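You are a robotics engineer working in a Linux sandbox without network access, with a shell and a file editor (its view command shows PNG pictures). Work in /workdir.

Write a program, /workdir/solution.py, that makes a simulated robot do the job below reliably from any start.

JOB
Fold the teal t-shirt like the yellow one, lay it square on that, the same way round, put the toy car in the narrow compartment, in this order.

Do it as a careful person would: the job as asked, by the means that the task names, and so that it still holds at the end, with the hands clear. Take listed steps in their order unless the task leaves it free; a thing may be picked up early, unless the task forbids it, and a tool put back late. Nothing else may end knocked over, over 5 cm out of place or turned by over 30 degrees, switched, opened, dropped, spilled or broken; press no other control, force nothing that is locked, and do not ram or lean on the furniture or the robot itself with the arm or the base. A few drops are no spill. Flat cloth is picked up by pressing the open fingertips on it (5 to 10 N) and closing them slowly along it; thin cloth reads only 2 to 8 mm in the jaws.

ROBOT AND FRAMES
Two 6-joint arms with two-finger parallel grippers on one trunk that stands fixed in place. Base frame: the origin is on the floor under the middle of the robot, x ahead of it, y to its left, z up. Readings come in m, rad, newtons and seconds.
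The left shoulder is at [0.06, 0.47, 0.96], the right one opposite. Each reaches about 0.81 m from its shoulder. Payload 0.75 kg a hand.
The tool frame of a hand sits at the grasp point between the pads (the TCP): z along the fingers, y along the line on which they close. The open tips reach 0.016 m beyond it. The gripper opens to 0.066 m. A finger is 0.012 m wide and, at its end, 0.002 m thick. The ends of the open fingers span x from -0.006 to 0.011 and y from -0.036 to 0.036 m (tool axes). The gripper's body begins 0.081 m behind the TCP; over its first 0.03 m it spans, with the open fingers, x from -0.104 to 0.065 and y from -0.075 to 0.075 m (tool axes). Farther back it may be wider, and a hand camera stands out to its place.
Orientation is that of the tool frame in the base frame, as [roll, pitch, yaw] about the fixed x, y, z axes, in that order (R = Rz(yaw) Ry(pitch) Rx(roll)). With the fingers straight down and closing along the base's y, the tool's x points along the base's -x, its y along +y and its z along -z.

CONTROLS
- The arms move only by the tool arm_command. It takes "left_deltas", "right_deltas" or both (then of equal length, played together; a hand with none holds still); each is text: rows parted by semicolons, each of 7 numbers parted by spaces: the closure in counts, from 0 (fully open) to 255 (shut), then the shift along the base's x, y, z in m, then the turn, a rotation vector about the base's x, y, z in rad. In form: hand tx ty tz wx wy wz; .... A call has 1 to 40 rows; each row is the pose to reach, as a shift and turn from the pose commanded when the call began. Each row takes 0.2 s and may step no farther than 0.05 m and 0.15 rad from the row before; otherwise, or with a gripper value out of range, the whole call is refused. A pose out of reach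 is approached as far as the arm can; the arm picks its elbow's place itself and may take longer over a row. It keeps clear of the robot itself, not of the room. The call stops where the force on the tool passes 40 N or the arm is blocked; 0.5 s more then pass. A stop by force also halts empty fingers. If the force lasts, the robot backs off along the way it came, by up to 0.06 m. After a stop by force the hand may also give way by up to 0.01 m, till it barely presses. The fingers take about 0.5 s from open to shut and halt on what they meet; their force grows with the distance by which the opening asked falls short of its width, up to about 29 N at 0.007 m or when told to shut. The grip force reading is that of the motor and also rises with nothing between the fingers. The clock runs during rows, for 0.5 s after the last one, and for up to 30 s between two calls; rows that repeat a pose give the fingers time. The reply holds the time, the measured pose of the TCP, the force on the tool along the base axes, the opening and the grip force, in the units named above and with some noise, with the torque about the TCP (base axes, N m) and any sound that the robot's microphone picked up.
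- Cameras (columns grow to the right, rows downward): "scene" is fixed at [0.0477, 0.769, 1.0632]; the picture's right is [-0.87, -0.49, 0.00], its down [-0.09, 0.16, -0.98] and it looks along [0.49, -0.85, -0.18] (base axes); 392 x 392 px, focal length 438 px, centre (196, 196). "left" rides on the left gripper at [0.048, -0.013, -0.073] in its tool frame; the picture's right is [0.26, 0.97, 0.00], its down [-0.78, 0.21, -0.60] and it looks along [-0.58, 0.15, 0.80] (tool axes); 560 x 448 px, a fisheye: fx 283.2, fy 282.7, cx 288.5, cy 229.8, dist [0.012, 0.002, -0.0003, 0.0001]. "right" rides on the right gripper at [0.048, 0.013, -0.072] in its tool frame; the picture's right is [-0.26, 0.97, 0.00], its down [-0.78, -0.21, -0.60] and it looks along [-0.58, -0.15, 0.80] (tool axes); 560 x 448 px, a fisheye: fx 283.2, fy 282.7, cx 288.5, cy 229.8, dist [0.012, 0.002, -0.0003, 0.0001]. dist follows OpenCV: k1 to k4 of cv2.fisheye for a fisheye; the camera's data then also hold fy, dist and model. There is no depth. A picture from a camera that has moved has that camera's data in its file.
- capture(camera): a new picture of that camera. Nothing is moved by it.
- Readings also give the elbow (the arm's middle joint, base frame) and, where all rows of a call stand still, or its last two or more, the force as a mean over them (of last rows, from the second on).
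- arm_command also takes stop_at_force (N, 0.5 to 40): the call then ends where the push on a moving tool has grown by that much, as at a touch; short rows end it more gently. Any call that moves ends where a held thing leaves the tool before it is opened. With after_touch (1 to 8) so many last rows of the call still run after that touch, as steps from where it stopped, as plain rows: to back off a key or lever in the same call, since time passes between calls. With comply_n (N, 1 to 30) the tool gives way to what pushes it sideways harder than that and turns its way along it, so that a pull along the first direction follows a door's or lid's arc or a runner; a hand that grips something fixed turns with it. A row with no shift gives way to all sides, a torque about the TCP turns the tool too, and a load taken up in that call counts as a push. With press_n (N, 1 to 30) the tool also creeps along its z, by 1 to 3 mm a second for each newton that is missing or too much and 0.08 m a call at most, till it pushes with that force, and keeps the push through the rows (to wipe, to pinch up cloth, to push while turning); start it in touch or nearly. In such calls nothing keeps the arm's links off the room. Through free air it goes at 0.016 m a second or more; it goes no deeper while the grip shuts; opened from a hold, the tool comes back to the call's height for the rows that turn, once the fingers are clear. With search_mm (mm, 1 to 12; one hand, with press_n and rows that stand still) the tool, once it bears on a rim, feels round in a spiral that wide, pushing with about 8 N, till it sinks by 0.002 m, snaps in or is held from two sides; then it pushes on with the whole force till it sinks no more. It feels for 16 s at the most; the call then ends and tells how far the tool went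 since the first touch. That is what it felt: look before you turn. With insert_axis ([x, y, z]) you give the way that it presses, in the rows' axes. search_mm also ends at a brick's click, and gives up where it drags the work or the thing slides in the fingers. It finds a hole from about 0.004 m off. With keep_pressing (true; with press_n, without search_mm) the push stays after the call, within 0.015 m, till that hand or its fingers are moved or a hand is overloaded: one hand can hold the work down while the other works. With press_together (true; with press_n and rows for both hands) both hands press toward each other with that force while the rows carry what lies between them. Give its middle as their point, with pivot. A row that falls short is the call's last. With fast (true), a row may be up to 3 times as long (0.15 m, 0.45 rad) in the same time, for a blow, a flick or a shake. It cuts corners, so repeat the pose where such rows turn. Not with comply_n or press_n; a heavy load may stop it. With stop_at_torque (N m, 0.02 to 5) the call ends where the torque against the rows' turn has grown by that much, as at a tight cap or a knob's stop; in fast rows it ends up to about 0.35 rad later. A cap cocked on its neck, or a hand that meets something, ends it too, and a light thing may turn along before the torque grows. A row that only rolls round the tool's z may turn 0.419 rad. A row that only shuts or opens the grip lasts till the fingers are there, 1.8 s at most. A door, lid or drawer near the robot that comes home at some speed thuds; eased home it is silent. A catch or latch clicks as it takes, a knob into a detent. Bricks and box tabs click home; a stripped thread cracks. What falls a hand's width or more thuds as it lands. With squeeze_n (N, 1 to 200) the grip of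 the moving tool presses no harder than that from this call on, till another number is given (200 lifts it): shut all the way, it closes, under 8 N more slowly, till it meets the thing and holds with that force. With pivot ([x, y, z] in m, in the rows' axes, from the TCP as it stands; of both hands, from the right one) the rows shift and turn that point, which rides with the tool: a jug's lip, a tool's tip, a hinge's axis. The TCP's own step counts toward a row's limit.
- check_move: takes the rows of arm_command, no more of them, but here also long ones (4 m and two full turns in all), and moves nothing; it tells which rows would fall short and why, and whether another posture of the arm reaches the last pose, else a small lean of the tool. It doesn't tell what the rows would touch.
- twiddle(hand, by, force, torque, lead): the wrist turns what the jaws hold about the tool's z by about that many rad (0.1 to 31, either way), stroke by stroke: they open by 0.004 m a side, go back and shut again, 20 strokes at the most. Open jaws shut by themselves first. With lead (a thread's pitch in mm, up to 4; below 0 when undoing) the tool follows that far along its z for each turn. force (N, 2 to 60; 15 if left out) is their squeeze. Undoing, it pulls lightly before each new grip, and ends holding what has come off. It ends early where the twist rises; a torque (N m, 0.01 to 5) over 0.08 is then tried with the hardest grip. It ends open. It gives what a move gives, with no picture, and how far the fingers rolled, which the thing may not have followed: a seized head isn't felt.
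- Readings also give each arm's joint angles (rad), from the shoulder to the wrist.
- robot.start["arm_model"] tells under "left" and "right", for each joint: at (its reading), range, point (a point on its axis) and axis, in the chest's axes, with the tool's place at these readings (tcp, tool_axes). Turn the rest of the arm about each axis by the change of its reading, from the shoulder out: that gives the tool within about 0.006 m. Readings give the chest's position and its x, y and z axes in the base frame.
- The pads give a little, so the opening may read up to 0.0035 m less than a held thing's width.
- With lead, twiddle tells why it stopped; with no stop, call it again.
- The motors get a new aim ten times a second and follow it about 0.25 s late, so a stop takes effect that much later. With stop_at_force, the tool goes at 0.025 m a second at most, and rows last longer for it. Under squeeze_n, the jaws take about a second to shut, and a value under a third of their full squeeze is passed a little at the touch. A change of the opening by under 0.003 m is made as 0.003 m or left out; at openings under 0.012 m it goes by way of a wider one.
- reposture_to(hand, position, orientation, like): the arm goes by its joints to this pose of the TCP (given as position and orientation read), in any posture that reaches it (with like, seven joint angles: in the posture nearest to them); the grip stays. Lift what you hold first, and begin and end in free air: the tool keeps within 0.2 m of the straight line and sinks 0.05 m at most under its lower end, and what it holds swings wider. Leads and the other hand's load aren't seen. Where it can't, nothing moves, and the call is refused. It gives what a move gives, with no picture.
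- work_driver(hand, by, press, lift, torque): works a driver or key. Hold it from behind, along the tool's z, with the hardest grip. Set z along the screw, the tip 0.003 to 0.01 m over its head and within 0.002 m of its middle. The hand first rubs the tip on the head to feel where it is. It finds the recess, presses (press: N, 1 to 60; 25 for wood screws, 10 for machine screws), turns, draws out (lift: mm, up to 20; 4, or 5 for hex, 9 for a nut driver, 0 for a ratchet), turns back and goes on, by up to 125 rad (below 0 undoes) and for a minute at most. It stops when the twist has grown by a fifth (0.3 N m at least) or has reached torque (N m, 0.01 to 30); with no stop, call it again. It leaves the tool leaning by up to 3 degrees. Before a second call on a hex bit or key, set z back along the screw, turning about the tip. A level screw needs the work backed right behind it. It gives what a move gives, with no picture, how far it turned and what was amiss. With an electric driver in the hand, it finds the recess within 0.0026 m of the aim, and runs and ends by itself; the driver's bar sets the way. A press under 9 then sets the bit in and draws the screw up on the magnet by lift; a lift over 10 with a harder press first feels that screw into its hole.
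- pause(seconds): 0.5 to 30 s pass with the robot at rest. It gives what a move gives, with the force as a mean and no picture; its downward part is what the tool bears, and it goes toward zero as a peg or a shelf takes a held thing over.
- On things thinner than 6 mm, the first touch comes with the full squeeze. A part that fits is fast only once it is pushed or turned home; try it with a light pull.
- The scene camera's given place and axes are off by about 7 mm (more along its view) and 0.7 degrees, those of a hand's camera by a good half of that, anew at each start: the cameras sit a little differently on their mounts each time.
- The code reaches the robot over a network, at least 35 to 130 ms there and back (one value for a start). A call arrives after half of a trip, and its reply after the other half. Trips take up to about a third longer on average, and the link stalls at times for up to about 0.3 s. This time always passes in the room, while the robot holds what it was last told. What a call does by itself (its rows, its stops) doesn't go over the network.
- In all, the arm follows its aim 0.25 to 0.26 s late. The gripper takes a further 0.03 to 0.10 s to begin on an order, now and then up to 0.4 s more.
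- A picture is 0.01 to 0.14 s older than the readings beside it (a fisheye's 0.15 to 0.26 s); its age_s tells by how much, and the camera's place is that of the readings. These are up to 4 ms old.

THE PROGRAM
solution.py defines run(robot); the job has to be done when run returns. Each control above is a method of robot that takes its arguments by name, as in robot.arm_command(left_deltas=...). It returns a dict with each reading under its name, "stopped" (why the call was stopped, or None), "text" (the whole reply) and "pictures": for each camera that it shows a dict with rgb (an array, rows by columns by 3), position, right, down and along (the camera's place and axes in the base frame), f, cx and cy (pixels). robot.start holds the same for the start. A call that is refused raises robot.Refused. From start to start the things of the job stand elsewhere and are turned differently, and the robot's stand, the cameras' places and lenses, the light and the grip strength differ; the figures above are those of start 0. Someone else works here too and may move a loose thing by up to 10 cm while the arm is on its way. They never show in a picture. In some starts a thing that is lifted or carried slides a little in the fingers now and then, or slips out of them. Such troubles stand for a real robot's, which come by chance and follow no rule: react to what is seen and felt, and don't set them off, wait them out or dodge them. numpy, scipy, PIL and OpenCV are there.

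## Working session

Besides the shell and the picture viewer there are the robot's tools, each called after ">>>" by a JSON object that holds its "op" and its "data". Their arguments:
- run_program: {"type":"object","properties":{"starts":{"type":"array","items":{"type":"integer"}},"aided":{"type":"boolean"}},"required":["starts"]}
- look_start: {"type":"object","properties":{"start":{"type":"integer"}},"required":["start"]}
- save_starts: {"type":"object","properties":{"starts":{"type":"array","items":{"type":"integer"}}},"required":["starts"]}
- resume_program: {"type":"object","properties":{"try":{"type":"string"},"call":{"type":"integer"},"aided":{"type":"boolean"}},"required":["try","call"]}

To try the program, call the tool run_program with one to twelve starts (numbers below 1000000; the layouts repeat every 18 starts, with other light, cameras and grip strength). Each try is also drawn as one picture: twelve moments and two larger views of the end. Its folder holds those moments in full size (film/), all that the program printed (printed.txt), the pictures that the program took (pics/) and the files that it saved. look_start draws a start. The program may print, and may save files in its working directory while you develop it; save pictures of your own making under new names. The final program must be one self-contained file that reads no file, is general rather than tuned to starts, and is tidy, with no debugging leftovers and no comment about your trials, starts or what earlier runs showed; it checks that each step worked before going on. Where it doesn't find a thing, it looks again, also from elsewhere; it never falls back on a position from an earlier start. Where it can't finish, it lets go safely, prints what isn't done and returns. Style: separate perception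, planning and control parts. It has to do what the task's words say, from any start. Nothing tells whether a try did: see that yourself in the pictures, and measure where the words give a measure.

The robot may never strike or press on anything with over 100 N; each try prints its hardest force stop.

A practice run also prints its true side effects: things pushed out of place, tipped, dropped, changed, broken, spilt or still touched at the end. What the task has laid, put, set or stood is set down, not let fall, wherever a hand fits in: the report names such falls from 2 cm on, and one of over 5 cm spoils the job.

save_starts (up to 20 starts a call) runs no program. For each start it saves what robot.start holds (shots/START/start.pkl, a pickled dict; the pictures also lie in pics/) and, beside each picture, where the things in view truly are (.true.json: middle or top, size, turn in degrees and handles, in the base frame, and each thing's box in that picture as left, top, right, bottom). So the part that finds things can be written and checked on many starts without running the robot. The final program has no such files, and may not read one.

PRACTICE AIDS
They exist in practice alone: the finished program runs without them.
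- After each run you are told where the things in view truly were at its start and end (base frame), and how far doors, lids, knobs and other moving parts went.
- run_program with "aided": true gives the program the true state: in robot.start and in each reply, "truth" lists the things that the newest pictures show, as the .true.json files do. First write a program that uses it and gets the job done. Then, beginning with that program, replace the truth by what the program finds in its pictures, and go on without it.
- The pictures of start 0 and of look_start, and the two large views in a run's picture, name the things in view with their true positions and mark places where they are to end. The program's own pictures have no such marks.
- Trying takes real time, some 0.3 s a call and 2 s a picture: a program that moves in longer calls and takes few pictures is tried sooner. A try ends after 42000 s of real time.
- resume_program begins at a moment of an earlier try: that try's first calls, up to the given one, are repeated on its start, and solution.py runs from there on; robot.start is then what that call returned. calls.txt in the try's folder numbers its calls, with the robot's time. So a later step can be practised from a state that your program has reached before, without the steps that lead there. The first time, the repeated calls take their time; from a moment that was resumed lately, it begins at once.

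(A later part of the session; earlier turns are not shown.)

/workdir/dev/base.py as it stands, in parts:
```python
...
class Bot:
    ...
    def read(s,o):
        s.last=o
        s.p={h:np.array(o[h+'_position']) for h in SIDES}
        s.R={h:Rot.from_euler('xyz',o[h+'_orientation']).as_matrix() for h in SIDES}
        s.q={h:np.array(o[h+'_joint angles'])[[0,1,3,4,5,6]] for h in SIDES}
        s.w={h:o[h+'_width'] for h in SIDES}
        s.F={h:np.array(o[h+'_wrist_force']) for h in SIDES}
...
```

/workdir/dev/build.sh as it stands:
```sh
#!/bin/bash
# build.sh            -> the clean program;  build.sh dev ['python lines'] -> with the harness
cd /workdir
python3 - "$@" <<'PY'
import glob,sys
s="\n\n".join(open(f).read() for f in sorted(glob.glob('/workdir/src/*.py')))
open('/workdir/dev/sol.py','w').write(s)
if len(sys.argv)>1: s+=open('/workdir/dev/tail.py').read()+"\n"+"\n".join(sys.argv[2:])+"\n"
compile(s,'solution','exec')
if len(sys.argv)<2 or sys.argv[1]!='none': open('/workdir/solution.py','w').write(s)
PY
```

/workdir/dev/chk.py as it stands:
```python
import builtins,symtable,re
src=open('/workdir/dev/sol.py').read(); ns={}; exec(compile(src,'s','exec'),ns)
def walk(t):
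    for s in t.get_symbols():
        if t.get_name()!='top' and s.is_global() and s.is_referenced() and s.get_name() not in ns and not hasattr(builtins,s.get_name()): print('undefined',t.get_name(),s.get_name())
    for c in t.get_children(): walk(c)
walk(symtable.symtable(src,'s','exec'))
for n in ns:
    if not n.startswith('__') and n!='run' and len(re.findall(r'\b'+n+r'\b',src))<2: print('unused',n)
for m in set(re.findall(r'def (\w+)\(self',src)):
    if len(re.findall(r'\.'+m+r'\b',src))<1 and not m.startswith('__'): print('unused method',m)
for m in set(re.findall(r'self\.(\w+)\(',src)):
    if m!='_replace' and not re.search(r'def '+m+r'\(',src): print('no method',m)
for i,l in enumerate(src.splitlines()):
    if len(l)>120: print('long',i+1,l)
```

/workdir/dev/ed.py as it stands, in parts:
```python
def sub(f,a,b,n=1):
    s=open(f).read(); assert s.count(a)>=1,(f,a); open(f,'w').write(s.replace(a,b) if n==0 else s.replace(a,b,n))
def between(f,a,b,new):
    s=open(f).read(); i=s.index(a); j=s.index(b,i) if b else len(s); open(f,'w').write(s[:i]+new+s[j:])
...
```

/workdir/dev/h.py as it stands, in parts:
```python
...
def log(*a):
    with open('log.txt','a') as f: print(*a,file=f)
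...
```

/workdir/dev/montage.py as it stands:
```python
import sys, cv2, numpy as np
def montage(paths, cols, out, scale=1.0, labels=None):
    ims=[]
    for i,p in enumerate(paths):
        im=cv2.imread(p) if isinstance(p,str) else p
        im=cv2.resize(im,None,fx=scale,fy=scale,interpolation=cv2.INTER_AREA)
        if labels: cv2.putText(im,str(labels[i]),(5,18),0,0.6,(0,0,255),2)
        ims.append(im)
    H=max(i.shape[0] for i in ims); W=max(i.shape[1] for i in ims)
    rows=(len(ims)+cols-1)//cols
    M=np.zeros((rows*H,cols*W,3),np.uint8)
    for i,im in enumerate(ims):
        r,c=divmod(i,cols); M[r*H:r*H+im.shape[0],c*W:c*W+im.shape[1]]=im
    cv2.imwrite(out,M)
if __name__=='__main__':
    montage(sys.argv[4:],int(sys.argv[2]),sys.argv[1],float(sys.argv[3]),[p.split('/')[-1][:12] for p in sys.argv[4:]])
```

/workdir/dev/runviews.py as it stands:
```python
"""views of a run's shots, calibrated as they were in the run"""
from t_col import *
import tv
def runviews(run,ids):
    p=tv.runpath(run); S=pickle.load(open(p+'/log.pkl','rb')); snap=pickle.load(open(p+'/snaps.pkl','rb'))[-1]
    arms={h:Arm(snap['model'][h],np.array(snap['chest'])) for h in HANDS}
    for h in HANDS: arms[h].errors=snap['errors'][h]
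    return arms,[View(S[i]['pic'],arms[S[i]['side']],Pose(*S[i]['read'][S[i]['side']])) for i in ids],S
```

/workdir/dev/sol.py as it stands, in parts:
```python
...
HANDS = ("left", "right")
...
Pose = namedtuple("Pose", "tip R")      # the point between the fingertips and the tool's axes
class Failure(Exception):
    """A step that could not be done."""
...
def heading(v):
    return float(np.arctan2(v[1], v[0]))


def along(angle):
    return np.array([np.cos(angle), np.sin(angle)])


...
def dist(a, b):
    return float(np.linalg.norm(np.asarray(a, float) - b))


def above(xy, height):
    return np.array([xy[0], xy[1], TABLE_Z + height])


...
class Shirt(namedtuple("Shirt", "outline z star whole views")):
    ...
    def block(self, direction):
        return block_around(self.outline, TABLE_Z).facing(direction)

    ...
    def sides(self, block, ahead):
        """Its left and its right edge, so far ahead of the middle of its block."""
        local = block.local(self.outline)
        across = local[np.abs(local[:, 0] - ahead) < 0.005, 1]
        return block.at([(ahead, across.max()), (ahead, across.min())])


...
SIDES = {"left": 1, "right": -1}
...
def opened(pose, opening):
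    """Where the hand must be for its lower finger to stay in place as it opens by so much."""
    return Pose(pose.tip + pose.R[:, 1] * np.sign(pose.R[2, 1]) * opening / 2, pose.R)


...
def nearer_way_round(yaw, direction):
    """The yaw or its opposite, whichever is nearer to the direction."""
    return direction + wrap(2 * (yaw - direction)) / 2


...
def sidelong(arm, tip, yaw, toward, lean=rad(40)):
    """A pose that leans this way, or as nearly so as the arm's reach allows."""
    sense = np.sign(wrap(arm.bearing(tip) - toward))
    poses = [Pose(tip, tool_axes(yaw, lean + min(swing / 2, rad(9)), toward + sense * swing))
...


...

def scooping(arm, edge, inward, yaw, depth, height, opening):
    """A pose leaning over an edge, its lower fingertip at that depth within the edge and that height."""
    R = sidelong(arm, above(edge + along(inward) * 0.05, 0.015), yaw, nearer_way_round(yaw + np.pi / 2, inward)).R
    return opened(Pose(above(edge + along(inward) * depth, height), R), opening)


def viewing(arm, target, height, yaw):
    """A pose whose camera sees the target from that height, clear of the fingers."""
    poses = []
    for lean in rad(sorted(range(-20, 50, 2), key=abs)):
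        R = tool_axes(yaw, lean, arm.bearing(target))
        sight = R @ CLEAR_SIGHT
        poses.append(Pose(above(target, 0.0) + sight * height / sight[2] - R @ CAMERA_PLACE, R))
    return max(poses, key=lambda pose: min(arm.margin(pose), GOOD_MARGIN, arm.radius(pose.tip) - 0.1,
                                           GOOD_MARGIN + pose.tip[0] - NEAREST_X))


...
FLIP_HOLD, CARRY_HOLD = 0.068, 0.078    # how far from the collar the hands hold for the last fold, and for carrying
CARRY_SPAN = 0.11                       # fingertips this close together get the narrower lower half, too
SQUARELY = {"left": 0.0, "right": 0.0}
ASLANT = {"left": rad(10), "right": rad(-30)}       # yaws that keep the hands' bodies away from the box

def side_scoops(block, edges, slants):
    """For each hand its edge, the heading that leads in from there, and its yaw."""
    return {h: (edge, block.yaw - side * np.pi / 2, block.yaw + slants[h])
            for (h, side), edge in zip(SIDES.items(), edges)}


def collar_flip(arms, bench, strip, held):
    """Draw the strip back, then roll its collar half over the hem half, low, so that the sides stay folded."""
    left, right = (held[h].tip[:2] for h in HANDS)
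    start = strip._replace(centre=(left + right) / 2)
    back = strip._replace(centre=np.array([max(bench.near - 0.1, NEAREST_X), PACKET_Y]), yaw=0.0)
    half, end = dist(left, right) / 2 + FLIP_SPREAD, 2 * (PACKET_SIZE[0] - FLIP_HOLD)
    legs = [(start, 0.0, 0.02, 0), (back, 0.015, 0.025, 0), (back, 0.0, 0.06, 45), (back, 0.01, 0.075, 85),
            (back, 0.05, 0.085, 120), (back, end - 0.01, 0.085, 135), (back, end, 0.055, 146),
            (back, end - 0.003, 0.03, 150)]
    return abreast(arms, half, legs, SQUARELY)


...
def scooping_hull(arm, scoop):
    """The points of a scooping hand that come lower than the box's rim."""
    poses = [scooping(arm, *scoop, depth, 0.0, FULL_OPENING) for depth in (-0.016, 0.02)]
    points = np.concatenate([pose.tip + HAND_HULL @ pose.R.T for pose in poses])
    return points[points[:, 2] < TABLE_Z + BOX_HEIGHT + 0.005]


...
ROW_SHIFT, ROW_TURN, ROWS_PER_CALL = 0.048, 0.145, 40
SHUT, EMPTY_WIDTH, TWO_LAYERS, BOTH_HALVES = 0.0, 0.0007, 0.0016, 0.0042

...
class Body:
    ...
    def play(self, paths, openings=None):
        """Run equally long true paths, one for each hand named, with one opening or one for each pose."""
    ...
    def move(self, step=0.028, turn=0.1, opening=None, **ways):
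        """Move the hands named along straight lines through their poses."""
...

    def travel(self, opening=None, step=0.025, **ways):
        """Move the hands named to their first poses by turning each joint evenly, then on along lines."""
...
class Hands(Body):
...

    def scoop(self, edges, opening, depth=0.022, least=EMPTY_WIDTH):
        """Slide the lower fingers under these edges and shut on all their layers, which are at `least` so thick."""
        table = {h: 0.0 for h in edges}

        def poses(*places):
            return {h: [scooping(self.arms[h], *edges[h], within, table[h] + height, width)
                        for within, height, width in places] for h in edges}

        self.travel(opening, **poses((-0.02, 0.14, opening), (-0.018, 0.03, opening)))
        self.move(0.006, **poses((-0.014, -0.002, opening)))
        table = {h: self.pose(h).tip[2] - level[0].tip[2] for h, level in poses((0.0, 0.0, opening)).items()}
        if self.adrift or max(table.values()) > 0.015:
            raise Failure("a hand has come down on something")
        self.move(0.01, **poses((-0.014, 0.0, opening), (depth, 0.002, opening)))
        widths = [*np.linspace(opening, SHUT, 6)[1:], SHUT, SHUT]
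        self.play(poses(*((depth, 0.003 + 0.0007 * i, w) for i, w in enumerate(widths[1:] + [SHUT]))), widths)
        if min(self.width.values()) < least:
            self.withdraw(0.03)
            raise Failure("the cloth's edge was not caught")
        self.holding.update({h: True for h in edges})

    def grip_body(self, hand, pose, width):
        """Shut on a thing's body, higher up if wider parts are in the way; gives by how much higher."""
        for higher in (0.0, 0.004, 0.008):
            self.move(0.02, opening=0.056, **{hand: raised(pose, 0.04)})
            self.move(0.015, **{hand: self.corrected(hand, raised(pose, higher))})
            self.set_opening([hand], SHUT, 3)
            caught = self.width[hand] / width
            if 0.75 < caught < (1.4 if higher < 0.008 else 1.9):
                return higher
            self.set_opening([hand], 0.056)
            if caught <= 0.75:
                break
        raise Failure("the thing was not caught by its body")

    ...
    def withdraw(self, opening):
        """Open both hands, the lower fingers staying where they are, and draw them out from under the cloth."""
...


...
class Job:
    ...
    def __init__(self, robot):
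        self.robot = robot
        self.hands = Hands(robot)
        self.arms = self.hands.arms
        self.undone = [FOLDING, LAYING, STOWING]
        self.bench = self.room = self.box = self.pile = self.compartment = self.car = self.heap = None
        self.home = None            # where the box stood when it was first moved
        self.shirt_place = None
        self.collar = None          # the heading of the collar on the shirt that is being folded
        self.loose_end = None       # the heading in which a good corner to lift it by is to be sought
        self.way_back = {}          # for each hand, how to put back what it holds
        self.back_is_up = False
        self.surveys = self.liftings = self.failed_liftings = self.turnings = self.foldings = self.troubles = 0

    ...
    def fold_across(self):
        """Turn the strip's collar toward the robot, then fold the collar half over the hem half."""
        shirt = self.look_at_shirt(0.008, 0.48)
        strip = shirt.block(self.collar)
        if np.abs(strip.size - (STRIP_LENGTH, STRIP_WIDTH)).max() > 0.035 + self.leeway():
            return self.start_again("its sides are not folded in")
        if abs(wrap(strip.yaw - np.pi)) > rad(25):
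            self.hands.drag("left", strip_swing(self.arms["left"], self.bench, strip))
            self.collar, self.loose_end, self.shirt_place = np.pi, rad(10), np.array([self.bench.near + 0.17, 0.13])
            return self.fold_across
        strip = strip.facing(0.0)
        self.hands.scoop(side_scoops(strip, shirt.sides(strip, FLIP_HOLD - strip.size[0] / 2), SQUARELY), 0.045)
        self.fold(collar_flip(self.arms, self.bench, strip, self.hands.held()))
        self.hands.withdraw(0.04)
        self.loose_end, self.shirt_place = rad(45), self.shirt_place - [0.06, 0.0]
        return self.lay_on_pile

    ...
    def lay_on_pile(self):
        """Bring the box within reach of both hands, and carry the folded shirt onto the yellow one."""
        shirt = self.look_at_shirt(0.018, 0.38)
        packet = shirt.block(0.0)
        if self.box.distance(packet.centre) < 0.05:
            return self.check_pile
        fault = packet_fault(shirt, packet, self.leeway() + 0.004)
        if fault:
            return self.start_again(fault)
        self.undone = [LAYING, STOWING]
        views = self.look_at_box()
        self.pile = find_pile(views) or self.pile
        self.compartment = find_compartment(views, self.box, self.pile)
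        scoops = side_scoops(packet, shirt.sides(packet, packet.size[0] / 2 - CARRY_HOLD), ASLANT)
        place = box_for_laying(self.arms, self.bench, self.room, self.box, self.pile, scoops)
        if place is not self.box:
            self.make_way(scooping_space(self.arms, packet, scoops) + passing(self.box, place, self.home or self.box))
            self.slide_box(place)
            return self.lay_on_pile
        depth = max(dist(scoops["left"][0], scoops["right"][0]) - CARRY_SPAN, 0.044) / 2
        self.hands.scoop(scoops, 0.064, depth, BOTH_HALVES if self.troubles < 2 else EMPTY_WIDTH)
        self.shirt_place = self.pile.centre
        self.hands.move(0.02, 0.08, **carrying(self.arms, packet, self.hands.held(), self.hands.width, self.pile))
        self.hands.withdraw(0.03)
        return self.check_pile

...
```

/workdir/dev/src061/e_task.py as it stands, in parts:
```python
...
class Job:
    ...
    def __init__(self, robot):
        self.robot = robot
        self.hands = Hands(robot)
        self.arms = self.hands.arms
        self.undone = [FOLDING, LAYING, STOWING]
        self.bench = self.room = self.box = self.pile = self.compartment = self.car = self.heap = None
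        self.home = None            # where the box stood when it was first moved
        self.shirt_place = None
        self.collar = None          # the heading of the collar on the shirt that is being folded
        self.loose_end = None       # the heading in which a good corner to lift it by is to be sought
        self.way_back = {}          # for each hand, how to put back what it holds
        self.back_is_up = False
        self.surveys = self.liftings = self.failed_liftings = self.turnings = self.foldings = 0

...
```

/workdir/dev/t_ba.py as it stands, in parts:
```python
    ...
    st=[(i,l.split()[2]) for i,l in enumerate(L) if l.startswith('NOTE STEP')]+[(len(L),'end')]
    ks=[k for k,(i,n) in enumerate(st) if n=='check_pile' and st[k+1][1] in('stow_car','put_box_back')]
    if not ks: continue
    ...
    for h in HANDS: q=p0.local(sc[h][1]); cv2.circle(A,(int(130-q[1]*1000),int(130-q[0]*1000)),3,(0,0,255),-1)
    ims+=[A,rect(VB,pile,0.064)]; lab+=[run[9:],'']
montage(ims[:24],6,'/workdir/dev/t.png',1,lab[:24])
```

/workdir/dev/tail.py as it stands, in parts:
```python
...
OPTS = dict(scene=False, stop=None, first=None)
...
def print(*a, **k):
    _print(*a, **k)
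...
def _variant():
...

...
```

```bash
cd /workdir/dev && sed -i "s/st\[k+1\]\[1\] in('stow_car','put_box_back')\]/(os.environ.get('ALL') or st[k+1][1] in('stow_car','put_box_back'))]/" t_ba.py && sed -i "s/lab+=\[run\[9:\],''\]/lab+=[run[:3]+' '+run[9:],'']/" t_ba.py && ALL=1 python3 t_ba.py 063,064,065,066,067,068 | cut -c1-230; python3 - <<'EOF'
from h import *
d='/workdir/runs/062_start133'
L=open(d+'/log.txt').read().splitlines()
i=[k for k,l in enumerate(L) if 'after call 585' in l][0]
print('\n'.join(l[:200] for l in L[i:i+100] if 'shot' not in l and 'find_' not in l))
EOF
```

```text
063_133 size [185 171] star [-26  -5] w 8.0 3.2 | size [184 190] turn -11 mid [ 2 26] star [-15  11] pile moved [-0 -0] | true mid [-4  5]>[-5 27] neck [94 -9]>[86  9] y [9 1]
064_133 size [185 171] star [-26  -6] w 8.4 4.0 | size [190 179] turn  -2 mid [ 2 15] star [-16  10] pile moved [-1  3] | true mid [-4  5]>[-6 21] neck [94 -9]>[100   5] y [9 1]
065_133 size [185 171] star [-26  -6] w 8.8 4.0 | size [192 171] turn   1 mid [4 7] star [-17   5] pile moved [-1  2] | true mid [-4  5]>[-7 15] neck [94 -9]>[101   5] y [ 9 -0]
066_133 size [185 172] star [-26  -5] w 8.0 3.2 | size [186 197] turn -10 mid [ 3 33] star [-15  13] pile moved [0 0] | true mid [-4  5]>[-4 31] neck [93 -9]>[92 10] y [8 4]
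067_133 size [185 172] star [-27  -6] w 8.0 8.0 | size [179 174] turn  -3 mid [8 6] star [-20   3] pile moved [-0  2] | true mid [-4  5]>[2 8] neck [94 -8]>[93 -8] y [9 0]
068_133 size [185 171] star [-26  -5] w 9.6 7.2 | size [194 173] turn   3 mid [ 2 14] star [-10  16] pile moved [-1  3] | true mid [-4  5]>[-4 22] neck [93 -9]>[76 19] y [9 0]
NOTE STEP lay_on_pile after call 585 t=1022.1 real=5142
  #586 t=1025.2 (5144s) make_room_for right tip=[ 0.3022 -0.2498  0.9997] e=[ 2.1  0.1 -0.4] eR=[ 0.1 -0.2  0.1] w=0.0656 m=0.79 F=[-10.4, -6.6, -5.7]
  #587 t=1027.7 (5146s) views_of left tip=[0.4419 0.1032 1.0296] e=[-0.   1.3 -3. ] eR=[0.2 0.1 0.3] w=0.066 m=0.25 F=[-19.5, 19.1, -11.9]
  #590 t=1030.9 (5149s) views_of left tip=[0.4497 0.1575 1.025 ] e=[ 0.8  0.1 -6. ] eR=[0.7 0.4 0.1] w=0.066 m=0.29 F=[21.0, -18.4, 9.7]
NOTE packet_fault None size=[0.197 0.171] star=[-0.019 -0.01 ] out=0.004 creases=0
  #593 t=1034.3 (5152s) make_room_for left tip=[0.3316 0.4199 1.047 ] e=[ 1.5 -0.1 -2.9] eR=[0.3 0.4 0.2] w=0.066 m=0.45 F=[11.8, -3.6, 6.3]
  #594 t=1035.7 (5152s) views_of right tip=[ 0.3597 -0.1997  1.0689] e=[-0.1 -1.  -2.1] eR=[-0.3  0.1 -0.3] w=0.0656 m=0.49 F=[-10.5, -10.0, -7.2]
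  #597 t=1038.8 (5155s) views_of right tip=[ 0.3607 -0.2545  1.0662] e=[ 2.4  0.3 -4.9] eR=[-0.4  0.3 -0. ] w=0.0656 m=0.50 F=[12.2, 9.2, 6.5]
NOTE box_for_laying c=[ 0.404 -0.233] yaw=19 size=[0.308 0.213]
  #600 t=1043.9 (5159s) scoop left tip=[0.5013 0.2075 0.7879] e=[-2.3 -0.8 -2.7] eR=[ 0.1  0.2 -0. ] w=0.066 m=0.59 F=[3.2, 0.0, 4.7]
  #600 t=1043.9 (5159s) scoop right tip=[0.5156 0.0511 0.7876] e=[-0.9 -0.2 -5.1] eR=[-0.3  0.4 -0.1] w=0.0656 m=0.12 F=[-12.0, -14.2, 5.7]
  #601 t=1045.9 (5163s) move left tip=[0.5045 0.2036 0.7597] e=[ 0.7 -0.7  1.2] eR=[-0.1 -0.1  0.6] w=0.0656 m=0.53 F=[-18.4, 9.0, 13.3]
  #601 t=1045.9 (5163s) move right tip=[0.5177 0.0575 0.767 ] e=[1.5 2.3 6.3] eR=[ 0.4 -0.4  0. ] w=0.0656 m=0.08 F=[-14.3, -16.8, 12.9]
  #602 t=1048.2 (5178s) move left tip=[0.5062 0.1625 0.759 ] e=[ 0.2  0.2 -2.7] eR=[-0.   0.2  0.3] w=0.0628 m=0.50 F=[-11.9, 7.0, 6.4]
  #602 t=1048.2 (5178s) move right tip=[0.517  0.0941 0.7672] e=[ 2.9 -3.2 -1.8] eR=[-0.2 -0.2 -0.4] w=0.0656 m=0.09 F=[-14.0, -22.2, 8.2]
  #603 t=1050.7 (5207s) _logged_scoop left tip=[0.501  0.1816 0.748 ] e=[ 0.5 -4.6  1.6] eR=[-0.5  0.   0.3] w=0.0108 m=0.48 F=[9.5, -8.7, -0.1]
  #603 t=1050.7 (5207s) _logged_scoop right tip=[0.5046 0.0774 0.7488] e=[-1.4  1.1 -2.7] eR=[ 0.2  0.3 -0.3] w=0.004 m=0.11 F=[13.7, 20.4, -2.4]
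  #604 t=1052.2 (5222s) scoop left tip=[0.4991 0.1787 0.7483] e=[-3.  -0.2 -4.3] eR=[0.2 0.6 0. ] w=0.03 m=0.49 F=[-2.0, 3.5, -6.3]
  #604 t=1052.2 (5222s) scoop right tip=[0.5084 0.0834 0.7545] e=[-0.9 -1.4 -6.3] eR=[-0.5  0.5 -0.2] w=0.03 m=0.13 F=[-13.2, -19.4, 4.7]
  #605 t=1054.6 (5237s) move left tip=[0.4933 0.2174 0.8722] e=[-0.2  0.8 -6.3] eR=[0.2 0.8 0.2] w=0.03 m=0.54 F=[0.9, -0.5, -8.8]
  #605 t=1054.6 (5237s) move right tip=[0.4811 0.0512 0.8729] e=[ 0.6 -0.6 -8.8] eR=[-0.8  0.4 -0.1] w=0.03 m=0.07 F=[-0.1, -0.8, -8.3]
NOTE SCOOP {'left': (0.03, [0.493, 0.217, 0.872]), 'right': (0.03, [0.481, 0.051, 0.873])}
NOTE PRINT Trouble in lay_on_pile: the cloth's edge was not caught
  #606 t=1055.6 (5237s) _logged_set left tip=[0.4938 0.2176 0.8732] e=[ 0.3  1.  -5.3] eR=[0.3 0.7 0.2] w=0.04 m=0.71 F=[6.9, -2.3, -6.5]
  #606 t=1055.6 (5237s) _logged_set right tip=[0.4804 0.0523 0.8746] e=[-0.   0.6 -7.1] eR=[-0.6  0.3 -0.1] w=0.04 m=0.23 F=[3.2, 2.2, -6.9]
  #607 t=1056.9 (5238s) move left tip=[0.4946 0.2188 0.9694] e=[ 1.1  2.2 -9.1] eR=[0.5 0.8 0.4] w=0.04 m=0.75 F=[-0.9, -0.3, -8.7]
  #607 t=1056.9 (5238s) move right tip=[0.4785 0.0543 0.9716] e=[ -1.9   2.5 -10.1] eR=[-0.6  0.8  0.3] w=0.04 m=0.29 F=[-0.6, -0.2, -7.6]
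NOTE STEP lay_on_pile after call 611 t=1061.9 real=5241
  #612 t=1063.6 (5242s) make_room_for right tip=[ 0.3003 -0.249   0.9974] e=[ 0.2  0.9 -2.7] eR=[-0.3  0.3 -0.1] w=0.066 m=0.56 F=[10.1, 8.5, 3.5]
  #613 t=1065.3 (5242s) views_of left tip=[0.4422 0.102  1.03  ] e=[-0.2 -0.7 -2.6] eR=[ 0.4  0.3 -0.1] w=0.066 m=0.25 F=[-19.3, 20.5, -12.1]
  #616 t=1068.8 (5245s) views_of left tip=[0.4519 0.1598 1.0249] e=[ 2.5  1.5 -6.1] eR=[0.4 0.2 0.5] w=0.066 m=0.29 F=[8.1, -6.5, -0.4]
NOTE packet_fault None size=[0.201 0.168] star=[-0.02  -0.006] out=0.001 creases=0
  #619 t=1072.2 (5248s) make_room_for left tip=[0.332  0.4177 1.0467] e=[ 1.9 -2.3 -3.2] eR=[0.3 0.4 0.1] w=0.066 m=0.45 F=[11.5, -3.1, 6.4]
  #620 t=1073.5 (5249s) views_of right tip=[ 0.3627 -0.2018  1.069 ] e=[-1.3 -0.4 -2.1] eR=[ 0.1  0.2 -0.1] w=0.066 m=0.49 F=[-11.6, -8.4, -7.7]
  #623 t=1076.6 (5252s) views_of right tip=[ 0.3651 -0.2563  1.0665] e=[ 2.5  1.3 -4.5] eR=[-0.4  0.6 -0. ] w=0.066 m=0.50 F=[13.2, 10.2, 7.2]
NOTE box_for_laying c=[ 0.404 -0.233] yaw=19 size=[0.308 0.213]
  #626 t=1082.2 (5256s) scoop left tip=[0.4994 0.2214 0.7875] e=[-1.2  0.9 -3.1] eR=[ 0.2 -0.1 -0. ] w=0.066 m=0.58 F=[4.4, 0.2, 4.7]
  #626 t=1082.2 (5256s) scoop right tip=[0.5144 0.0674 0.7869] e=[-1.2  0.9 -6.1] eR=[-0.2  0.3 -0.1] w=0.066 m=0.11 F=[-10.9, -13.3, 6.0]
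  #627 t=1084.0 (5259s) move left tip=[0.5007 0.2167 0.7596] e=[-0.1  0.2  1.1] eR=[ 0.2 -0.   0.4] w=0.0656 m=0.54 F=[-13.7, 6.3, 11.5]
  #627 t=1084.0 (5259s) move right tip=[0.5169 0.0725 0.7679] e=[1.6 2.  6.9] eR=[ 0.3 -0.5  0. ] w=0.0656 m=0.08 F=[-11.0, -18.6, 14.3]
  #628 t=1085.8 (5269s) move left tip=[0.5048 0.1781 0.7598] e=[ 1.   2.3 -1.8] eR=[ 0.4 -0.   0.1] w=0.066 m=0.51 F=[-14.2, 9.8, 9.7]
  #628 t=1085.8 (5269s) move right tip=[0.5148 0.1089 0.7681] e=[ 2.4 -2.3 -1.8] eR=[-0.5 -0.2 -0.3] w=0.066 m=0.07 F=[-13.3, -21.7, 7.3]
  #629 t=1088.3 (5296s) _logged_scoop left tip=[0.498  0.195  0.7478] e=[ 0.2 -4.6  1.5] eR=[-0.5 -0.1 -0.1] w=0.01 m=0.50 F=[11.4, -8.9, -1.6]
  #629 t=1088.3 (5296s) _logged_scoop right tip=[0.5054 0.0904 0.7501] e=[-0.3  0.5 -2. ] eR=[-0.1 -0.  -0.4] w=0.0056 m=0.09 F=[11.9, 20.4, -3.1]
NOTE SCOOP {'left': (0.01, [0.498, 0.195, 0.748]), 'right': (0.0056, [0.505, 0.09, 0.75])}
  #631 t=1099.4 (5428s) move left tip=[ 0.4496 -0.168   0.8021] e=[-3.8 -1.3 -3.8] eR=[ 0.3  0.2 -0.3] w=0.0096 m=0.04 F=[1.7, -3.6, 4.6]
  #631 t=1099.4 (5428s) move right tip=[ 0.484  -0.267   0.8054] e=[-3.   5.4 -0.6] eR=[0.2 0.  0.6] w=0.0032 m=0.12 F=[2.3, 4.3, 4.0]
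  #632 t=1101.1 (5445s) lay_on_pile left tip=[ 0.455  -0.1756  0.8219] e=[-0.8 -2.2  8.6] eR=[-0.4  0.   0.1] w=0.03 m=-0.01 F=[-5.7, 13.2, 2.8]
  #632 t=1101.1 (5445s) lay_on_pile right tip=[ 0.4879 -0.2624  0.809 ] e=[-1.4 -0.  -5.6] eR=[-0.2  0.4  0.2] w=0.0304 m=0.67 F=[-1.9, -0.4, -7.7]
  #633 t=1103.6 (5462s) move left tip=[ 0.4195 -0.143   0.9229] e=[-3.8 -1.2 -9.8] eR=[ 0.7  0.6 -0.3] w=0.03 m=0.10 F=[-1.0, 2.0, -9.1]
  #633 t=1103.6 (5462s) move right tip=[ 0.4805 -0.3011  0.9354] e=[-0.4 -1.1 -5.2] eR=[-0.4  0.9  0. ] w=0.0304 m=0.69 F=[0.0, 0.8, -9.0]
NOTE STEP check_pile after call 633 t=1103.6 real=5463
  #634 t=1108.3 (5465s) make_room_for left tip=[0.3314 0.4188 1.0474] e=[ 1.4 -1.2 -2.5] eR=[-0.1  0.2  0.1] w=0.066 m=0.46 F=[12.6, -2.9, 4.3]
  #635 t=1110.8 (5466s) views_of right tip=[ 0.3902 -0.1879  1.0689] e=[-1.4  2.5 -2.2] eR=[ 0.1  0.1 -0.1] w=0.066 m=0.45 F=[-13.3, -11.6, -9.2]
  #638 t=1114.0 (5469s) views_of right tip=[ 0.3924 -0.2464  1.0651] e=[ 2.3  0.2 -6. ] eR=[-0.7  0.5 -0.2] w=0.066 m=0.46 F=[14.6, 10.6, 8.0]
NOTE packet_fault None size=[0.193 0.164] star=[-0.013 -0.008] out=0.001 creases=86
  #641 t=1117.2 (5472s) views_of right tip=[ 0.3634 -0.2016  1.0699] e=[-0.9 -0.1 -1.2] eR=[-0.2  0.  -0.3] w=0.066 m=0.49 F=[-9.7, -8.8, -6.2]
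  #644 t=1120.5 (5474s) views_of right tip=[ 0.3652 -0.2579  1.0668] e=[ 2.4 -0.2 -4.3] eR=[-0.5  0.4  0.1] w=0.066 m=0.50 F=[13.4, 9.5, 7.9]
NOTE STEP put_box_back after call 646 t=1121.5 real=5476
  #647 t=1123.8 (5477s) views_of right tip=[ 0.3648 -0.2011  1.0698] e=[ 0.8 -0.7 -1.3] eR=[-0.2  0.1 -0.2] w=0.066 m=0.49 F=[-10.8, -10.5, -9.6]
  #650 t=1127.0 (5480s) views_of right tip=[ 0.3645 -0.2569  1.0651] e=[ 2.  -0.4 -6. ] eR=[-0.4  0.4 -0.1] w=0.066 m=0.50 F=[11.7, 8.7, 7.2]
  #653 t=1132.7 (5484s) slide_box right tip=[ 0.2558 -0.2813  0.9067] e=[-2.2  0.4 -3.4] eR=[-0.1  0.6 -0. ] w=0.03 m=0.56 F=[9.7, 7.9, -0.6]
  #654 t=1134.7 (5485s) move right tip=[ 0.2566 -0.2805  0.7882] e=[-1.3  1.3  1.2] eR=[ 0.3 -0.2  0.3] w=0.03 m=0.51 F=[1.2, 1.5, 6.0]
  #655 t=1136.3 (5492s) _logged_set right tip=[ 0.2562 -0.2803  0.7873] e=[-1.8  1.6  0.3] eR=[ 0.5 -0.2  0.2] w=0.0028 m=0.51 F=[-1.4, 0.3, 5.0]
NOTE SHUT {'right': (0.0028, [0.256, -0.28, 0.787])}
  #656 t=1139.5 (5522s) move right tip=[ 0.4957 -0.3714  0.7856] e=[-1.9  2.4 -1.4] eR=[0.1 0.2 0.6] w=0.0028 m=0.52 F=[-16.1, -1.5, 2.6]
  #657 t=1140.5 (5529s) _logged_set right tip=[ 0.4976 -0.3731  0.7859] e=[ 0.   0.7 -1.1] eR=[ 0.2  0.2 -0.1] w=0.0296 m=0.67 F=[-14.2, -2.3, 1.7]
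  #658 t=1141.8 (5530s) move right tip=[ 0.4979 -0.3746  0.8822] e=[ 0.3 -0.9 -4.8] eR=[ 0.   0.7 -0.6] w=0.0296 m=0.71 F=[0.2, 0.3, -8.5]
  #659 t=1144.4 (5531s) views_of right tip=[ 0.5742 -0.3678  1.0749] e=[ 0.8  0.6 -1.6] eR=[ 0.1  0.2 -0.1] w=0.0656 m=0.17 F=[-22.8, -3.9, -12.5]
  #662 t=1147.5 (5534s) views_of right tip=[ 0.5735 -0.4182  1.0696] e=[ 2.1 -0.9 -6.6] eR=[-0.3  0.4 -0.1] w=0.0656 m=0.19 F=[29.8, 2.4, 13.0]
```

View /workdir/dev/t.png

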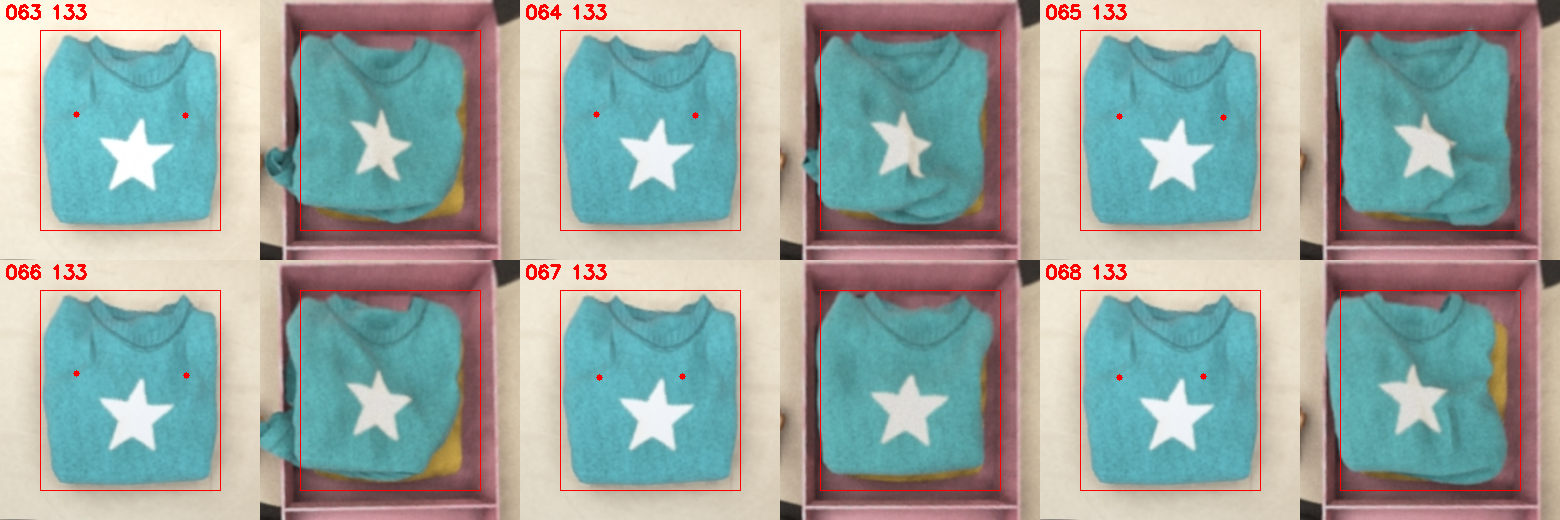

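```bash
cd /workdir/dev && python3 - <<'EOF'
import glob,re,os
for d in sorted(glob.glob('/workdir/runs/06[1-8]_*')):
    L=open(d+'/log.txt').read().splitlines(); step=None
    for i,l in enumerate(L):
        if l.startswith('NOTE STEP'): step=l.split()[2]
        if 'NOTE SCOOP' in l and step=='lay_on_pile':
            s=eval(l[11:]); w=[re.search(r' w=(\S+)',x) for x in L[i+1:i+3]]
            print(os.path.basename(d),s['left'][0],s['right'][0],'->',[x and x[1] for x in w])
EOF
cat ed.py
```

```text
061_start111 0.0087 0.0034 -> ['0.008', '0.0032']
061_start111 0.0068 0.0068 -> ['0.0053', '0.0065']
061_start112 0.008 0.0049 -> ['0.0072', '0.0046']
061_start113 0.0068 0.0086 -> ['0.005', '0.0082']
061_start114 0.0075 0.0046 -> ['0.0068', '0.0043']
061_start115 0.0083 0.0073 -> ['0.0076', '0.0069']
061_start116 0.0062 0.0062 -> ['0.0052', '0.0052']
061_start117 0.0073 0.0075 -> ['0.006', '0.0073']
061_start118 0.0064 0.0084 -> ['0.0044', '0.0084']
061_start119 0.0068 0.0079 -> ['0.0065', '0.0076']
061_start120 0.0066 0.0082 -> ['0.0043', '0.0078']
061_start121 0.0078 0.0045 -> ['0.0072', '0.0042']
061_start122 0.0067 0.0063 -> ['0.0063', '0.0059']
062_start123 0.0078 0.007 -> ['0.007', '0.0061']
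062_start124 0.0089 0.0064 -> ['0.0077', '0.006']
062_start125 0.0089 0.007 -> ['0.0078', '0.0065']
062_start126 0.0085 0.0043 -> ['0.0077', '0.0041']
062_start127 0.008 0.0055 -> ['0.007', '0.0053']
062_start128 0.008 0.0098 -> ['0.0073', '0.0095']
062_start129 0.0106 0.0053 -> ['0.0095', '0.0048']
062_start130 0.0078 0.0065 -> ['0.0074', '0.0063']
062_start131 0.0076 0.0068 -> ['0.0072', '0.0065']
062_start132 0.0068 0.0068 -> ['0.0061', '0.0068']
062_start133 0.0304 0.0296 -> [None, '0.0404']
062_start133 0.0084 0.008 -> ['0.0072', '0.0032']
062_start133 0.03 0.03 -> [None, '0.04']
062_start133 0.01 0.0056 -> ['0.0096', '0.0032']
062_start134 0.0076 0.0074 -> ['0.0068', '0.007']
063_start133 0.008 0.0032 -> [None, '0.0072']
064_start133 0.0084 0.004 -> [None, '0.0076']
065_start133 0.0088 0.004 -> [None, '0.008']
066_start133 0.008 0.0032 -> [None, '0.0072']
067_start133 0.008 0.008 -> [None, '0.0064']
068_start133 0.0096 0.0072 -> [None, '0.008']
def sub(f,a,b,n=1):
    s=open(f).read(); assert s.count(a)>=1,(f,a); open(f,'w').write(s.replace(a,b) if n==0 else s.replace(a,b,n))
def between(f,a,b,new):
    s=open(f).read(); i=s.index(a); j=s.index(b,i) if b else len(s); open(f,'w').write(s[:i]+new+s[j:])
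A,B1,B2,B3,C,D,E=('/workdir/src/'+n+'.py' for n in ('a_geometry','b1_calibration','b2_things','b3_shirt','c_planning','d_control','e_task')); T='/workdir/dev/tail.py'
```

```bash
cd /workdir/dev && python3 - <<'EOF'
from ed import *
between(C,'def scooping(arm, edge','def viewing','''def scooping(arm, scoop, depth, height, opening):
    """A pose leaning over an edge, its lower fingertip at that depth within the edge and that height."""
    toward = nearer_way_round(scoop.yaw + np.pi / 2, heading(scoop.inward))
    R = sidelong(arm, above(scoop.edge + scoop.inward * 0.05, 0.015), scoop.yaw, toward).R
    return opened(Pose(above(scoop.edge + scoop.inward * depth, height), R), opening)


''')
sub(C,'''CARRY_SPAN = 0.11                       # fingertips this close together get the narrower lower half, too
''','''CARRY_TIPS = {"left": 0.051, "right": 0.04}         # how near the middle the fingertips go for carrying
''')
between(C,'''

def side_scoops''','def collar_flip','''
Scoop = namedtuple("Scoop", "edge inward depth yaw")        # where, which way and how far a finger goes under cloth


def side_scoops(block, edges, slants):
    return {h: Scoop(edge, along(block.yaw - side * np.pi / 2), 0.022, block.yaw + slants[h])
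            for (h, side), edge in zip(SIDES.items(), edges)}


def flip_scoops(shirt, strip):
    return side_scoops(strip, shirt.sides(strip, FLIP_HOLD - strip.size[0] / 2), SQUARELY)


def carry_scoops(shirt, packet):
    """Scoops so deep that they get the packet's narrower lower half, too."""
    edges = shirt.sides(packet, packet.size[0] / 2 - CARRY_HOLD)
    return {h: scoop._replace(depth=max(scoop.depth, dist(*edges) / 2 - CARRY_TIPS[h]))
            for h, scoop in side_scoops(packet, edges, ASLANT).items()}


''')
sub(C,'scooping(arm, *scoop, depth','scooping(arm, scoop, depth')
between(D,'    def scoop(self','    def grip_body','''    def scoop(self, scoops, opening, wanted=EMPTY_WIDTH):
        """Slide the lower fingers under the cloth's edges and shut; a hand that gets less than wanted goes deeper."""
        table, depths = {h: 0.0 for h in HANDS}, {h: scoops[h].depth for h in HANDS}

        def pose(hand, depth, height, width):
            return scooping(self.arms[hand], scoops[hand], depth, table[hand] + height, width)

        self.travel(opening, **{h: [pose(h, -0.02, 0.14, opening), pose(h, -0.018, 0.03, opening)] for h in HANDS})
        self.move(0.006, **{h: pose(h, -0.014, -0.002, opening) for h in HANDS})
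        table = {h: self.pose(h).tip[2] - pose(h, 0.0, 0.0, opening).tip[2] for h in HANDS}
        if self.adrift or max(table.values()) > 0.015:
            raise Failure("a hand has come down on something")
        ways = {h: [pose(h, -0.014, 0.0, opening)] for h in HANDS}
        widths = [*np.linspace(opening, SHUT, 6), SHUT, SHUT, SHUT]
        for last_try in (False, True):
            self.move(0.01, **{h: ways[h] + [pose(h, depths[h], 0.002, opening)] for h in ways})
            shutting = {h: [pose(h, depths[h], 0.0016 + 0.0007 * i, width) for i, width in enumerate(widths)]
                        for h in ways}
            self.play({h: shutting[h][2:] for h in ways}, widths[1:-1])
            ways = {h: [] for h in ways if self.width[h] < wanted and not last_try}
            self.play({h: shutting[h][4::-1] for h in ways}, widths[4::-1])
            depths.update({h: depths[h] + 0.014 for h in ways})
        if min(self.width.values()) < EMPTY_WIDTH:
            self.withdraw(0.03)
            raise Failure("the cloth's edge was not caught")
        self.holding.update({h: True for h in HANDS})

''')
sub(D,'0.0016, 0.0042','0.0016, 0.005')
sub(E,"self.hands.scoop(side_scoops(strip, shirt.sides(strip, FLIP_HOLD - strip.size[0] / 2), SQUARELY), 0.045)","self.hands.scoop(flip_scoops(shirt, strip), 0.045)")
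sub(E,"scoops = side_scoops(packet, shirt.sides(packet, packet.size[0] / 2 - CARRY_HOLD), ASLANT)","scoops = carry_scoops(shirt, packet)")
between(E,'        depth = max(dist(scoops["left"][0]','        self.shirt_place = self.pile.centre','        self.hands.scoop(scoops, 0.064, BOTH_HALVES)\n')
sub(E," = self.foldings = self.troubles = 0"," = self.foldings = 0")
sub(E,"self.troubles","troubles",0)
EOF
./build.sh none; python3 chk.py
cat > b69.sh <<'EOF'
./build.sh dev "
OPTS['stop']=lambda name,hist: name in ('spread','put_box_back','fetch')
V=_variant(); CARRY_TIPS['right']=float(V)
"
EOF
chmod +x b69.sh; ./b69.sh; echo "0.05 0.04" > queue.txt
```

```text
(no output)
```

>>> {"op": "resume_program", "data": {"try": "062_start133", "call": 148, "aided": true}}

```text
start 133: the program ran to its end; ended at 332 s after 38 calls; force stops 0; side effects: none; picture: runs/069_start133/film.png
truly, at the start (base frame, m): teal t-shirt middle [0.474, 0.234, 0.762], its own corners (two of the hem, then the upper outer ends) [[0.391, 0.258, 0.742], [0.439, 0.157, 0.741], [0.499, 0.149, 0.741], [0.403, 0.331, 0.741]], the middle of its top edge [0.531, 0.21, 0.742], 26% lying open; toy car middle [0.397, -0.285, 0.759], turned 3.0 degrees; narrow compartment top [0.535, -0.376, 0.77], turned -96.0 degrees
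truly, at the end (base frame, m): teal t-shirt middle [0.426, -0.198, 0.801], its own corners (two of the hem, then the upper outer ends) [[0.458, -0.135, 0.792], [0.482, -0.174, 0.792], [0.426, -0.17, 0.817], [0.41, -0.169, 0.8]], the middle of its top edge [0.516, -0.182, 0.786], 26% lying open; toy car middle [0.352, -0.068, 0.759], turned 0.0 degrees; narrow compartment top [0.287, -0.254, 0.77], turned -75.0 degrees; folded yellow t-shirt middle [0.436, -0.215, 0.774], turned -76.0 degrees; pink gift box middle [0.405, -0.224, 0.774], turned -75.0 degrees; folded white t-shirt middle [0.436, -0.212, 0.754], turned -76.0 degrees; small glue bottle middle [0.435, -0.57, 0.793], turned -90.0 degrees
The shirt is folded anew: it does not lie square on the yellow one
halted
```

>>> {"op": "resume_program", "data": {"try": "062_start133", "call": 148, "aided": true}}

```text
start 133: the program ran to its end; ended at 328 s after 35 calls; force stops 0; side effects: none; picture: runs/070_start133/film.png
truly, at the start (base frame, m): teal t-shirt middle [0.474, 0.234, 0.762], its own corners (two of the hem, then the upper outer ends) [[0.391, 0.258, 0.742], [0.439, 0.157, 0.741], [0.499, 0.149, 0.741], [0.403, 0.331, 0.741]], the middle of its top edge [0.531, 0.21, 0.742], 26% lying open; toy car middle [0.397, -0.285, 0.759], turned 3.0 degrees; narrow compartment top [0.535, -0.376, 0.77], turned -96.0 degrees
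truly, at the end (base frame, m): teal t-shirt middle [0.426, -0.21, 0.802], its own corners (two of the hem, then the upper outer ends) [[0.461, -0.151, 0.795], [0.482, -0.186, 0.793], [0.426, -0.184, 0.816], [0.408, -0.178, 0.798]], the middle of its top edge [0.519, -0.202, 0.786], 26% lying open; toy car middle [0.352, -0.068, 0.759], turned 0.0 degrees; narrow compartment top [0.287, -0.254, 0.77], turned -76.0 degrees; folded yellow t-shirt middle [0.437, -0.215, 0.774], turned -76.0 degrees; pink gift box middle [0.406, -0.224, 0.774], turned -76.0 degrees; folded white t-shirt middle [0.436, -0.213, 0.754], turned -76.0 degrees; small glue bottle middle [0.435, -0.57, 0.793], turned -90.0 degrees
halted
```

```bash
cd /workdir/dev && ALL=1 python3 t_ba.py 069,070 | cut -c1-230; grep -h -A14 " scoop left" ../runs/069*/log.txt ../runs/070*/log.txt | cut -c1-190; grep -h packet_fault ../runs/06[3-9]*/log.txt ../runs/070*/log.txt
```

```text
069_133 size [185 172] star [-27  -6] w 8.8 8.0 | size [181 171] turn  -2 mid [ 7 17] star [-18  18] pile moved [-1  3] | true mid [-4  5]>[ 4 19] neck [94 -8]>[95 11] y [9 0]
070_133 size [185 171] star [-26  -6] w 7.6 8.0 | size [179 174] turn  -3 mid [6 4] star [-22   3] pile moved [-0  3] | true mid [-4  5]>[1 8] neck [94 -9]>[93 -7] y [10  1]
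  #15 t=290.1 (17s) scoop left tip=[0.4958 0.2014 0.7878] e=[-2.1  0.9 -2.8] eR=[0.2 0.3 0.1] w=0.066 m=0.60 F=[2.0, 0.0, 5.3]
  #15 t=290.1 (17s) scoop right tip=[0.5057 0.0414 0.7854] e=[-2.1  0.  -5.2] eR=[-0.3  0.3  0. ] w=0.0656 m=0.29 F=[3.6, 1.4, 3.9]
  #16 t=291.9 (21s) move left tip=[0.4978 0.1972 0.7599] e=[-0.2  0.7  1.3] eR=[0.1 0.3 0. ] w=0.066 m=0.52 F=[-12.7, 7.9, 11.3]
  #16 t=291.9 (21s) move right tip=[0.508  0.0464 0.763 ] e=[0.3 1.  4.5] eR=[ 0.3 -0.1 -0.2] w=0.0656 m=0.21 F=[-14.8, -15.5, 12.1]
  #17 t=293.6 (31s) move left tip=[0.499  0.1515 0.7594] e=[ 0.5  2.3 -2.5] eR=[0.5 0.3 0. ] w=0.066 m=0.49 F=[-10.6, 7.6, 5.8]
  #17 t=293.6 (31s) move right tip=[0.5094 0.0901 0.7631] e=[ 2.2 -3.5 -2. ] eR=[-0.3 -0.  -0.4] w=0.0656 m=0.06 F=[-19.1, -21.9, 8.2]
  #18 t=296.2 (61s) _logged_scoop left tip=[0.4939 0.1714 0.7471] e=[-0.1 -1.9  0.6] eR=[-0.5  0.4  0.3] w=0.0088 m=0.48 F=[6.2, -6.4, 0.3]
  #18 t=296.2 (61s) _logged_scoop right tip=[0.4941 0.0707 0.7465] e=[-1.1 -1.6 -3.2] eR=[-0.2  0.6 -0.3] w=0.0036 m=0.10 F=[7.1, 9.5, -0.4]
  #19 t=297.7 (82s) _logged_scoop right tip=[0.5064 0.0913 0.7623] e=[-0.8 -2.3 -2.3] eR=[-0.1  0.3 -0.1] w=0.0636 m=0.06 F=[-19.4, -22.0, 8.3]
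  #20 t=298.8 (97s) move right tip=[0.5081 0.1082 0.7773] e=[ 1.1  0.6 12.3] eR=[ 0.3 -0.5 -0. ] w=0.0636 m=-0.01 F=[-20.5, -23.5, 4.9]
  #21 t=300.8 (124s) _logged_scoop right tip=[0.4939 0.0874 0.7495] e=[-1.1  1.2 -0.2] eR=[ 0.2  0.3 -0.2] w=0.008 m=0.04 F=[18.4, 22.6, 0.7]
NOTE SCOOP {'left': (0.0088, [0.494, 0.172, 0.747]), 'right': (0.008, [0.494, 0.087, 0.749])}
  #23 t=310.8 (251s) move left tip=[ 0.44   -0.1647  0.8011] e=[-3.8 -1.6 -4.8] eR=[ 0.3  0.1 -0.3] w=0.008 m=0.10 F=[2.7, -7.7, 3.9]
  #23 t=310.8 (251s) move right tip=[ 0.464  -0.2468  0.8048] e=[-2.2  4.1 -1.2] eR=[0.  0.2 0.2] w=0.0064 m=0.14 F=[1.8, 3.1, 4.6]
  #24 t=312.4 (270s) lay_on_pile left tip=[ 0.4436 -0.1694  0.8063] e=[-2.5  1.1 -7.5] eR=[0.6 0.5 0. ] w=0.03 m=0.06 F=[-13.7, 29.7, 3.7]
--
  #15 t=289.9 (16s) scoop left tip=[0.4963 0.2021 0.7877] e=[-1.7  0.9 -2.9] eR=[0.1 0.2 0. ] w=0.066 m=0.60 F=[4.1, -0.5, 5.2]
  #15 t=289.9 (16s) scoop right tip=[0.5051 0.0417 0.7856] e=[-3.1  0.3 -5. ] eR=[-0.4  0.3  0.3] w=0.0656 m=0.29 F=[3.8, 3.1, 4.2]
  #16 t=291.7 (20s) move left tip=[0.4981 0.1982 0.76  ] e=[0.  1.  1.5] eR=[-0.1 -0.1  0. ] w=0.066 m=0.52 F=[-13.7, 8.3, 11.2]
  #16 t=291.7 (20s) move right tip=[0.5079 0.0464 0.763 ] e=[-0.2  1.   4.4] eR=[ 0.2 -0.1  0.1] w=0.0656 m=0.21 F=[-14.6, -15.2, 11.5]
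  #17 t=293.7 (32s) move left tip=[0.4985 0.1515 0.7594] e=[-0.2  2.  -2.6] eR=[0.5 0.3 0. ] w=0.066 m=0.49 F=[-10.3, 7.2, 5.4]
  #17 t=293.7 (32s) move right tip=[0.5073 0.1027 0.763 ] e=[ 0.  -1.3 -2. ] eR=[-0.5  0.1 -0.2] w=0.0656 m=0.01 F=[-20.0, -21.7, 5.4]
  #18 t=295.7 (56s) _logged_scoop left tip=[0.492  0.1676 0.7464] e=[-2.1 -6.  -0.2] eR=[-0.4  0.3 -0.1] w=0.0076 m=0.48 F=[9.9, -10.7, -2.2]
  #18 t=295.7 (56s) _logged_scoop right tip=[0.4934 0.0858 0.7517] e=[-1.9  3.2  2.1] eR=[ 0.6  0.  -0.2] w=0.008 m=0.06 F=[18.4, 23.7, -1.0]
NOTE SCOOP {'left': (0.0076, [0.492, 0.168, 0.746]), 'right': (0.008, [0.493, 0.086, 0.752])}
  #20 t=305.9 (190s) move left tip=[ 0.437  -0.1676  0.8039] e=[-5.5 -2.7 -2.1] eR=[ 0.1  0.1 -0.4] w=0.0056 m=0.10 F=[3.5, -8.8, 3.7]
  #20 t=305.9 (190s) move right tip=[ 0.4613 -0.2433  0.806 ] e=[-2.8  6.7  0.1] eR=[0.1 0.2 0.4] w=0.0076 m=0.15 F=[3.1, 3.8, 5.2]
  #21 t=307.5 (207s) lay_on_pile left tip=[ 0.4402 -0.1736  0.8076] e=[-4.8 -0.6 -7.1] eR=[ 0.5  0.6 -0.3] w=0.03 m=0.06 F=[-12.9, 28.9, 4.4]
  #21 t=307.5 (207s) lay_on_pile right tip=[ 0.4675 -0.2421  0.8098] e=[ 1.  -0.4 -3.4] eR=[-0.5  0.6 -0.3] w=0.0296 m=0.56 F=[-2.4, -1.0, -6.0]
  #22 t=309.9 (222s) move left tip=[ 0.4144 -0.139   0.9234] e=[ -1.7  -0.  -11.5] eR=[0.6 0.3 0.2] w=0.03 m=0.15 F=[-0.6, 1.5, -8.3]
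  #22 t=309.9 (222s) move right tip=[ 0.456  -0.2797  0.9339] e=[ 0.  -0.9 -5.3] eR=[-0.2  0.8 -0.1] w=0.0296 m=0.58 F=[-0.2, 2.3, -8.8]
NOTE packet_fault None size=[0.185 0.171] star=[-0.026 -0.005] out=0.001 creases=0
NOTE packet_fault None size=[0.181 0.186] star=[-0.021 -0.014] out=0.010 creases=32
NOTE packet_fault None size=[0.185 0.171] star=[-0.026 -0.006] out=0.001 creases=0
NOTE packet_fault None size=[0.186 0.175] star=[-0.018 -0.006] out=0.010 creases=83
NOTE packet_fault None size=[0.185 0.171] star=[-0.026 -0.006] out=0.001 creases=0
NOTE packet_fault None size=[0.189 0.168] star=[-0.019 -0.001] out=0.001 creases=43
NOTE packet_fault None size=[0.185 0.172] star=[-0.026 -0.005] out=0.001 creases=0
NOTE packet_fault a part of it sticks out size=[0.182 0.192] star=[-0.02  -0.018] out=0.014 creases=81
NOTE packet_fault None size=[0.185 0.172] star=[-0.027 -0.006] out=0.001 creases=0
NOTE packet_fault None size=[0.176 0.17 ] star=[-0.024 -0.007] out=0.004 creases=0
NOTE packet_fault None size=[0.185 0.171] star=[-0.026 -0.005] out=0.001 creases=0
NOTE packet_fault None size=[0.191 0.169] star=[-0.013  0.002] out=0.005 creases=62
NOTE packet_fault None size=[0.185 0.172] star=[-0.027 -0.006] out=0.001 creases=0
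NOTE packet_fault None size=[0.176 0.169] star=[-0.025 -0.001] out=0.002 creases=27
NOTE packet_fault None size=[0.185 0.171] star=[-0.026 -0.006] out=0.001 creases=0
NOTE packet_fault None size=[0.176 0.17 ] star=[-0.026 -0.006] out=0.005 creases=0
```

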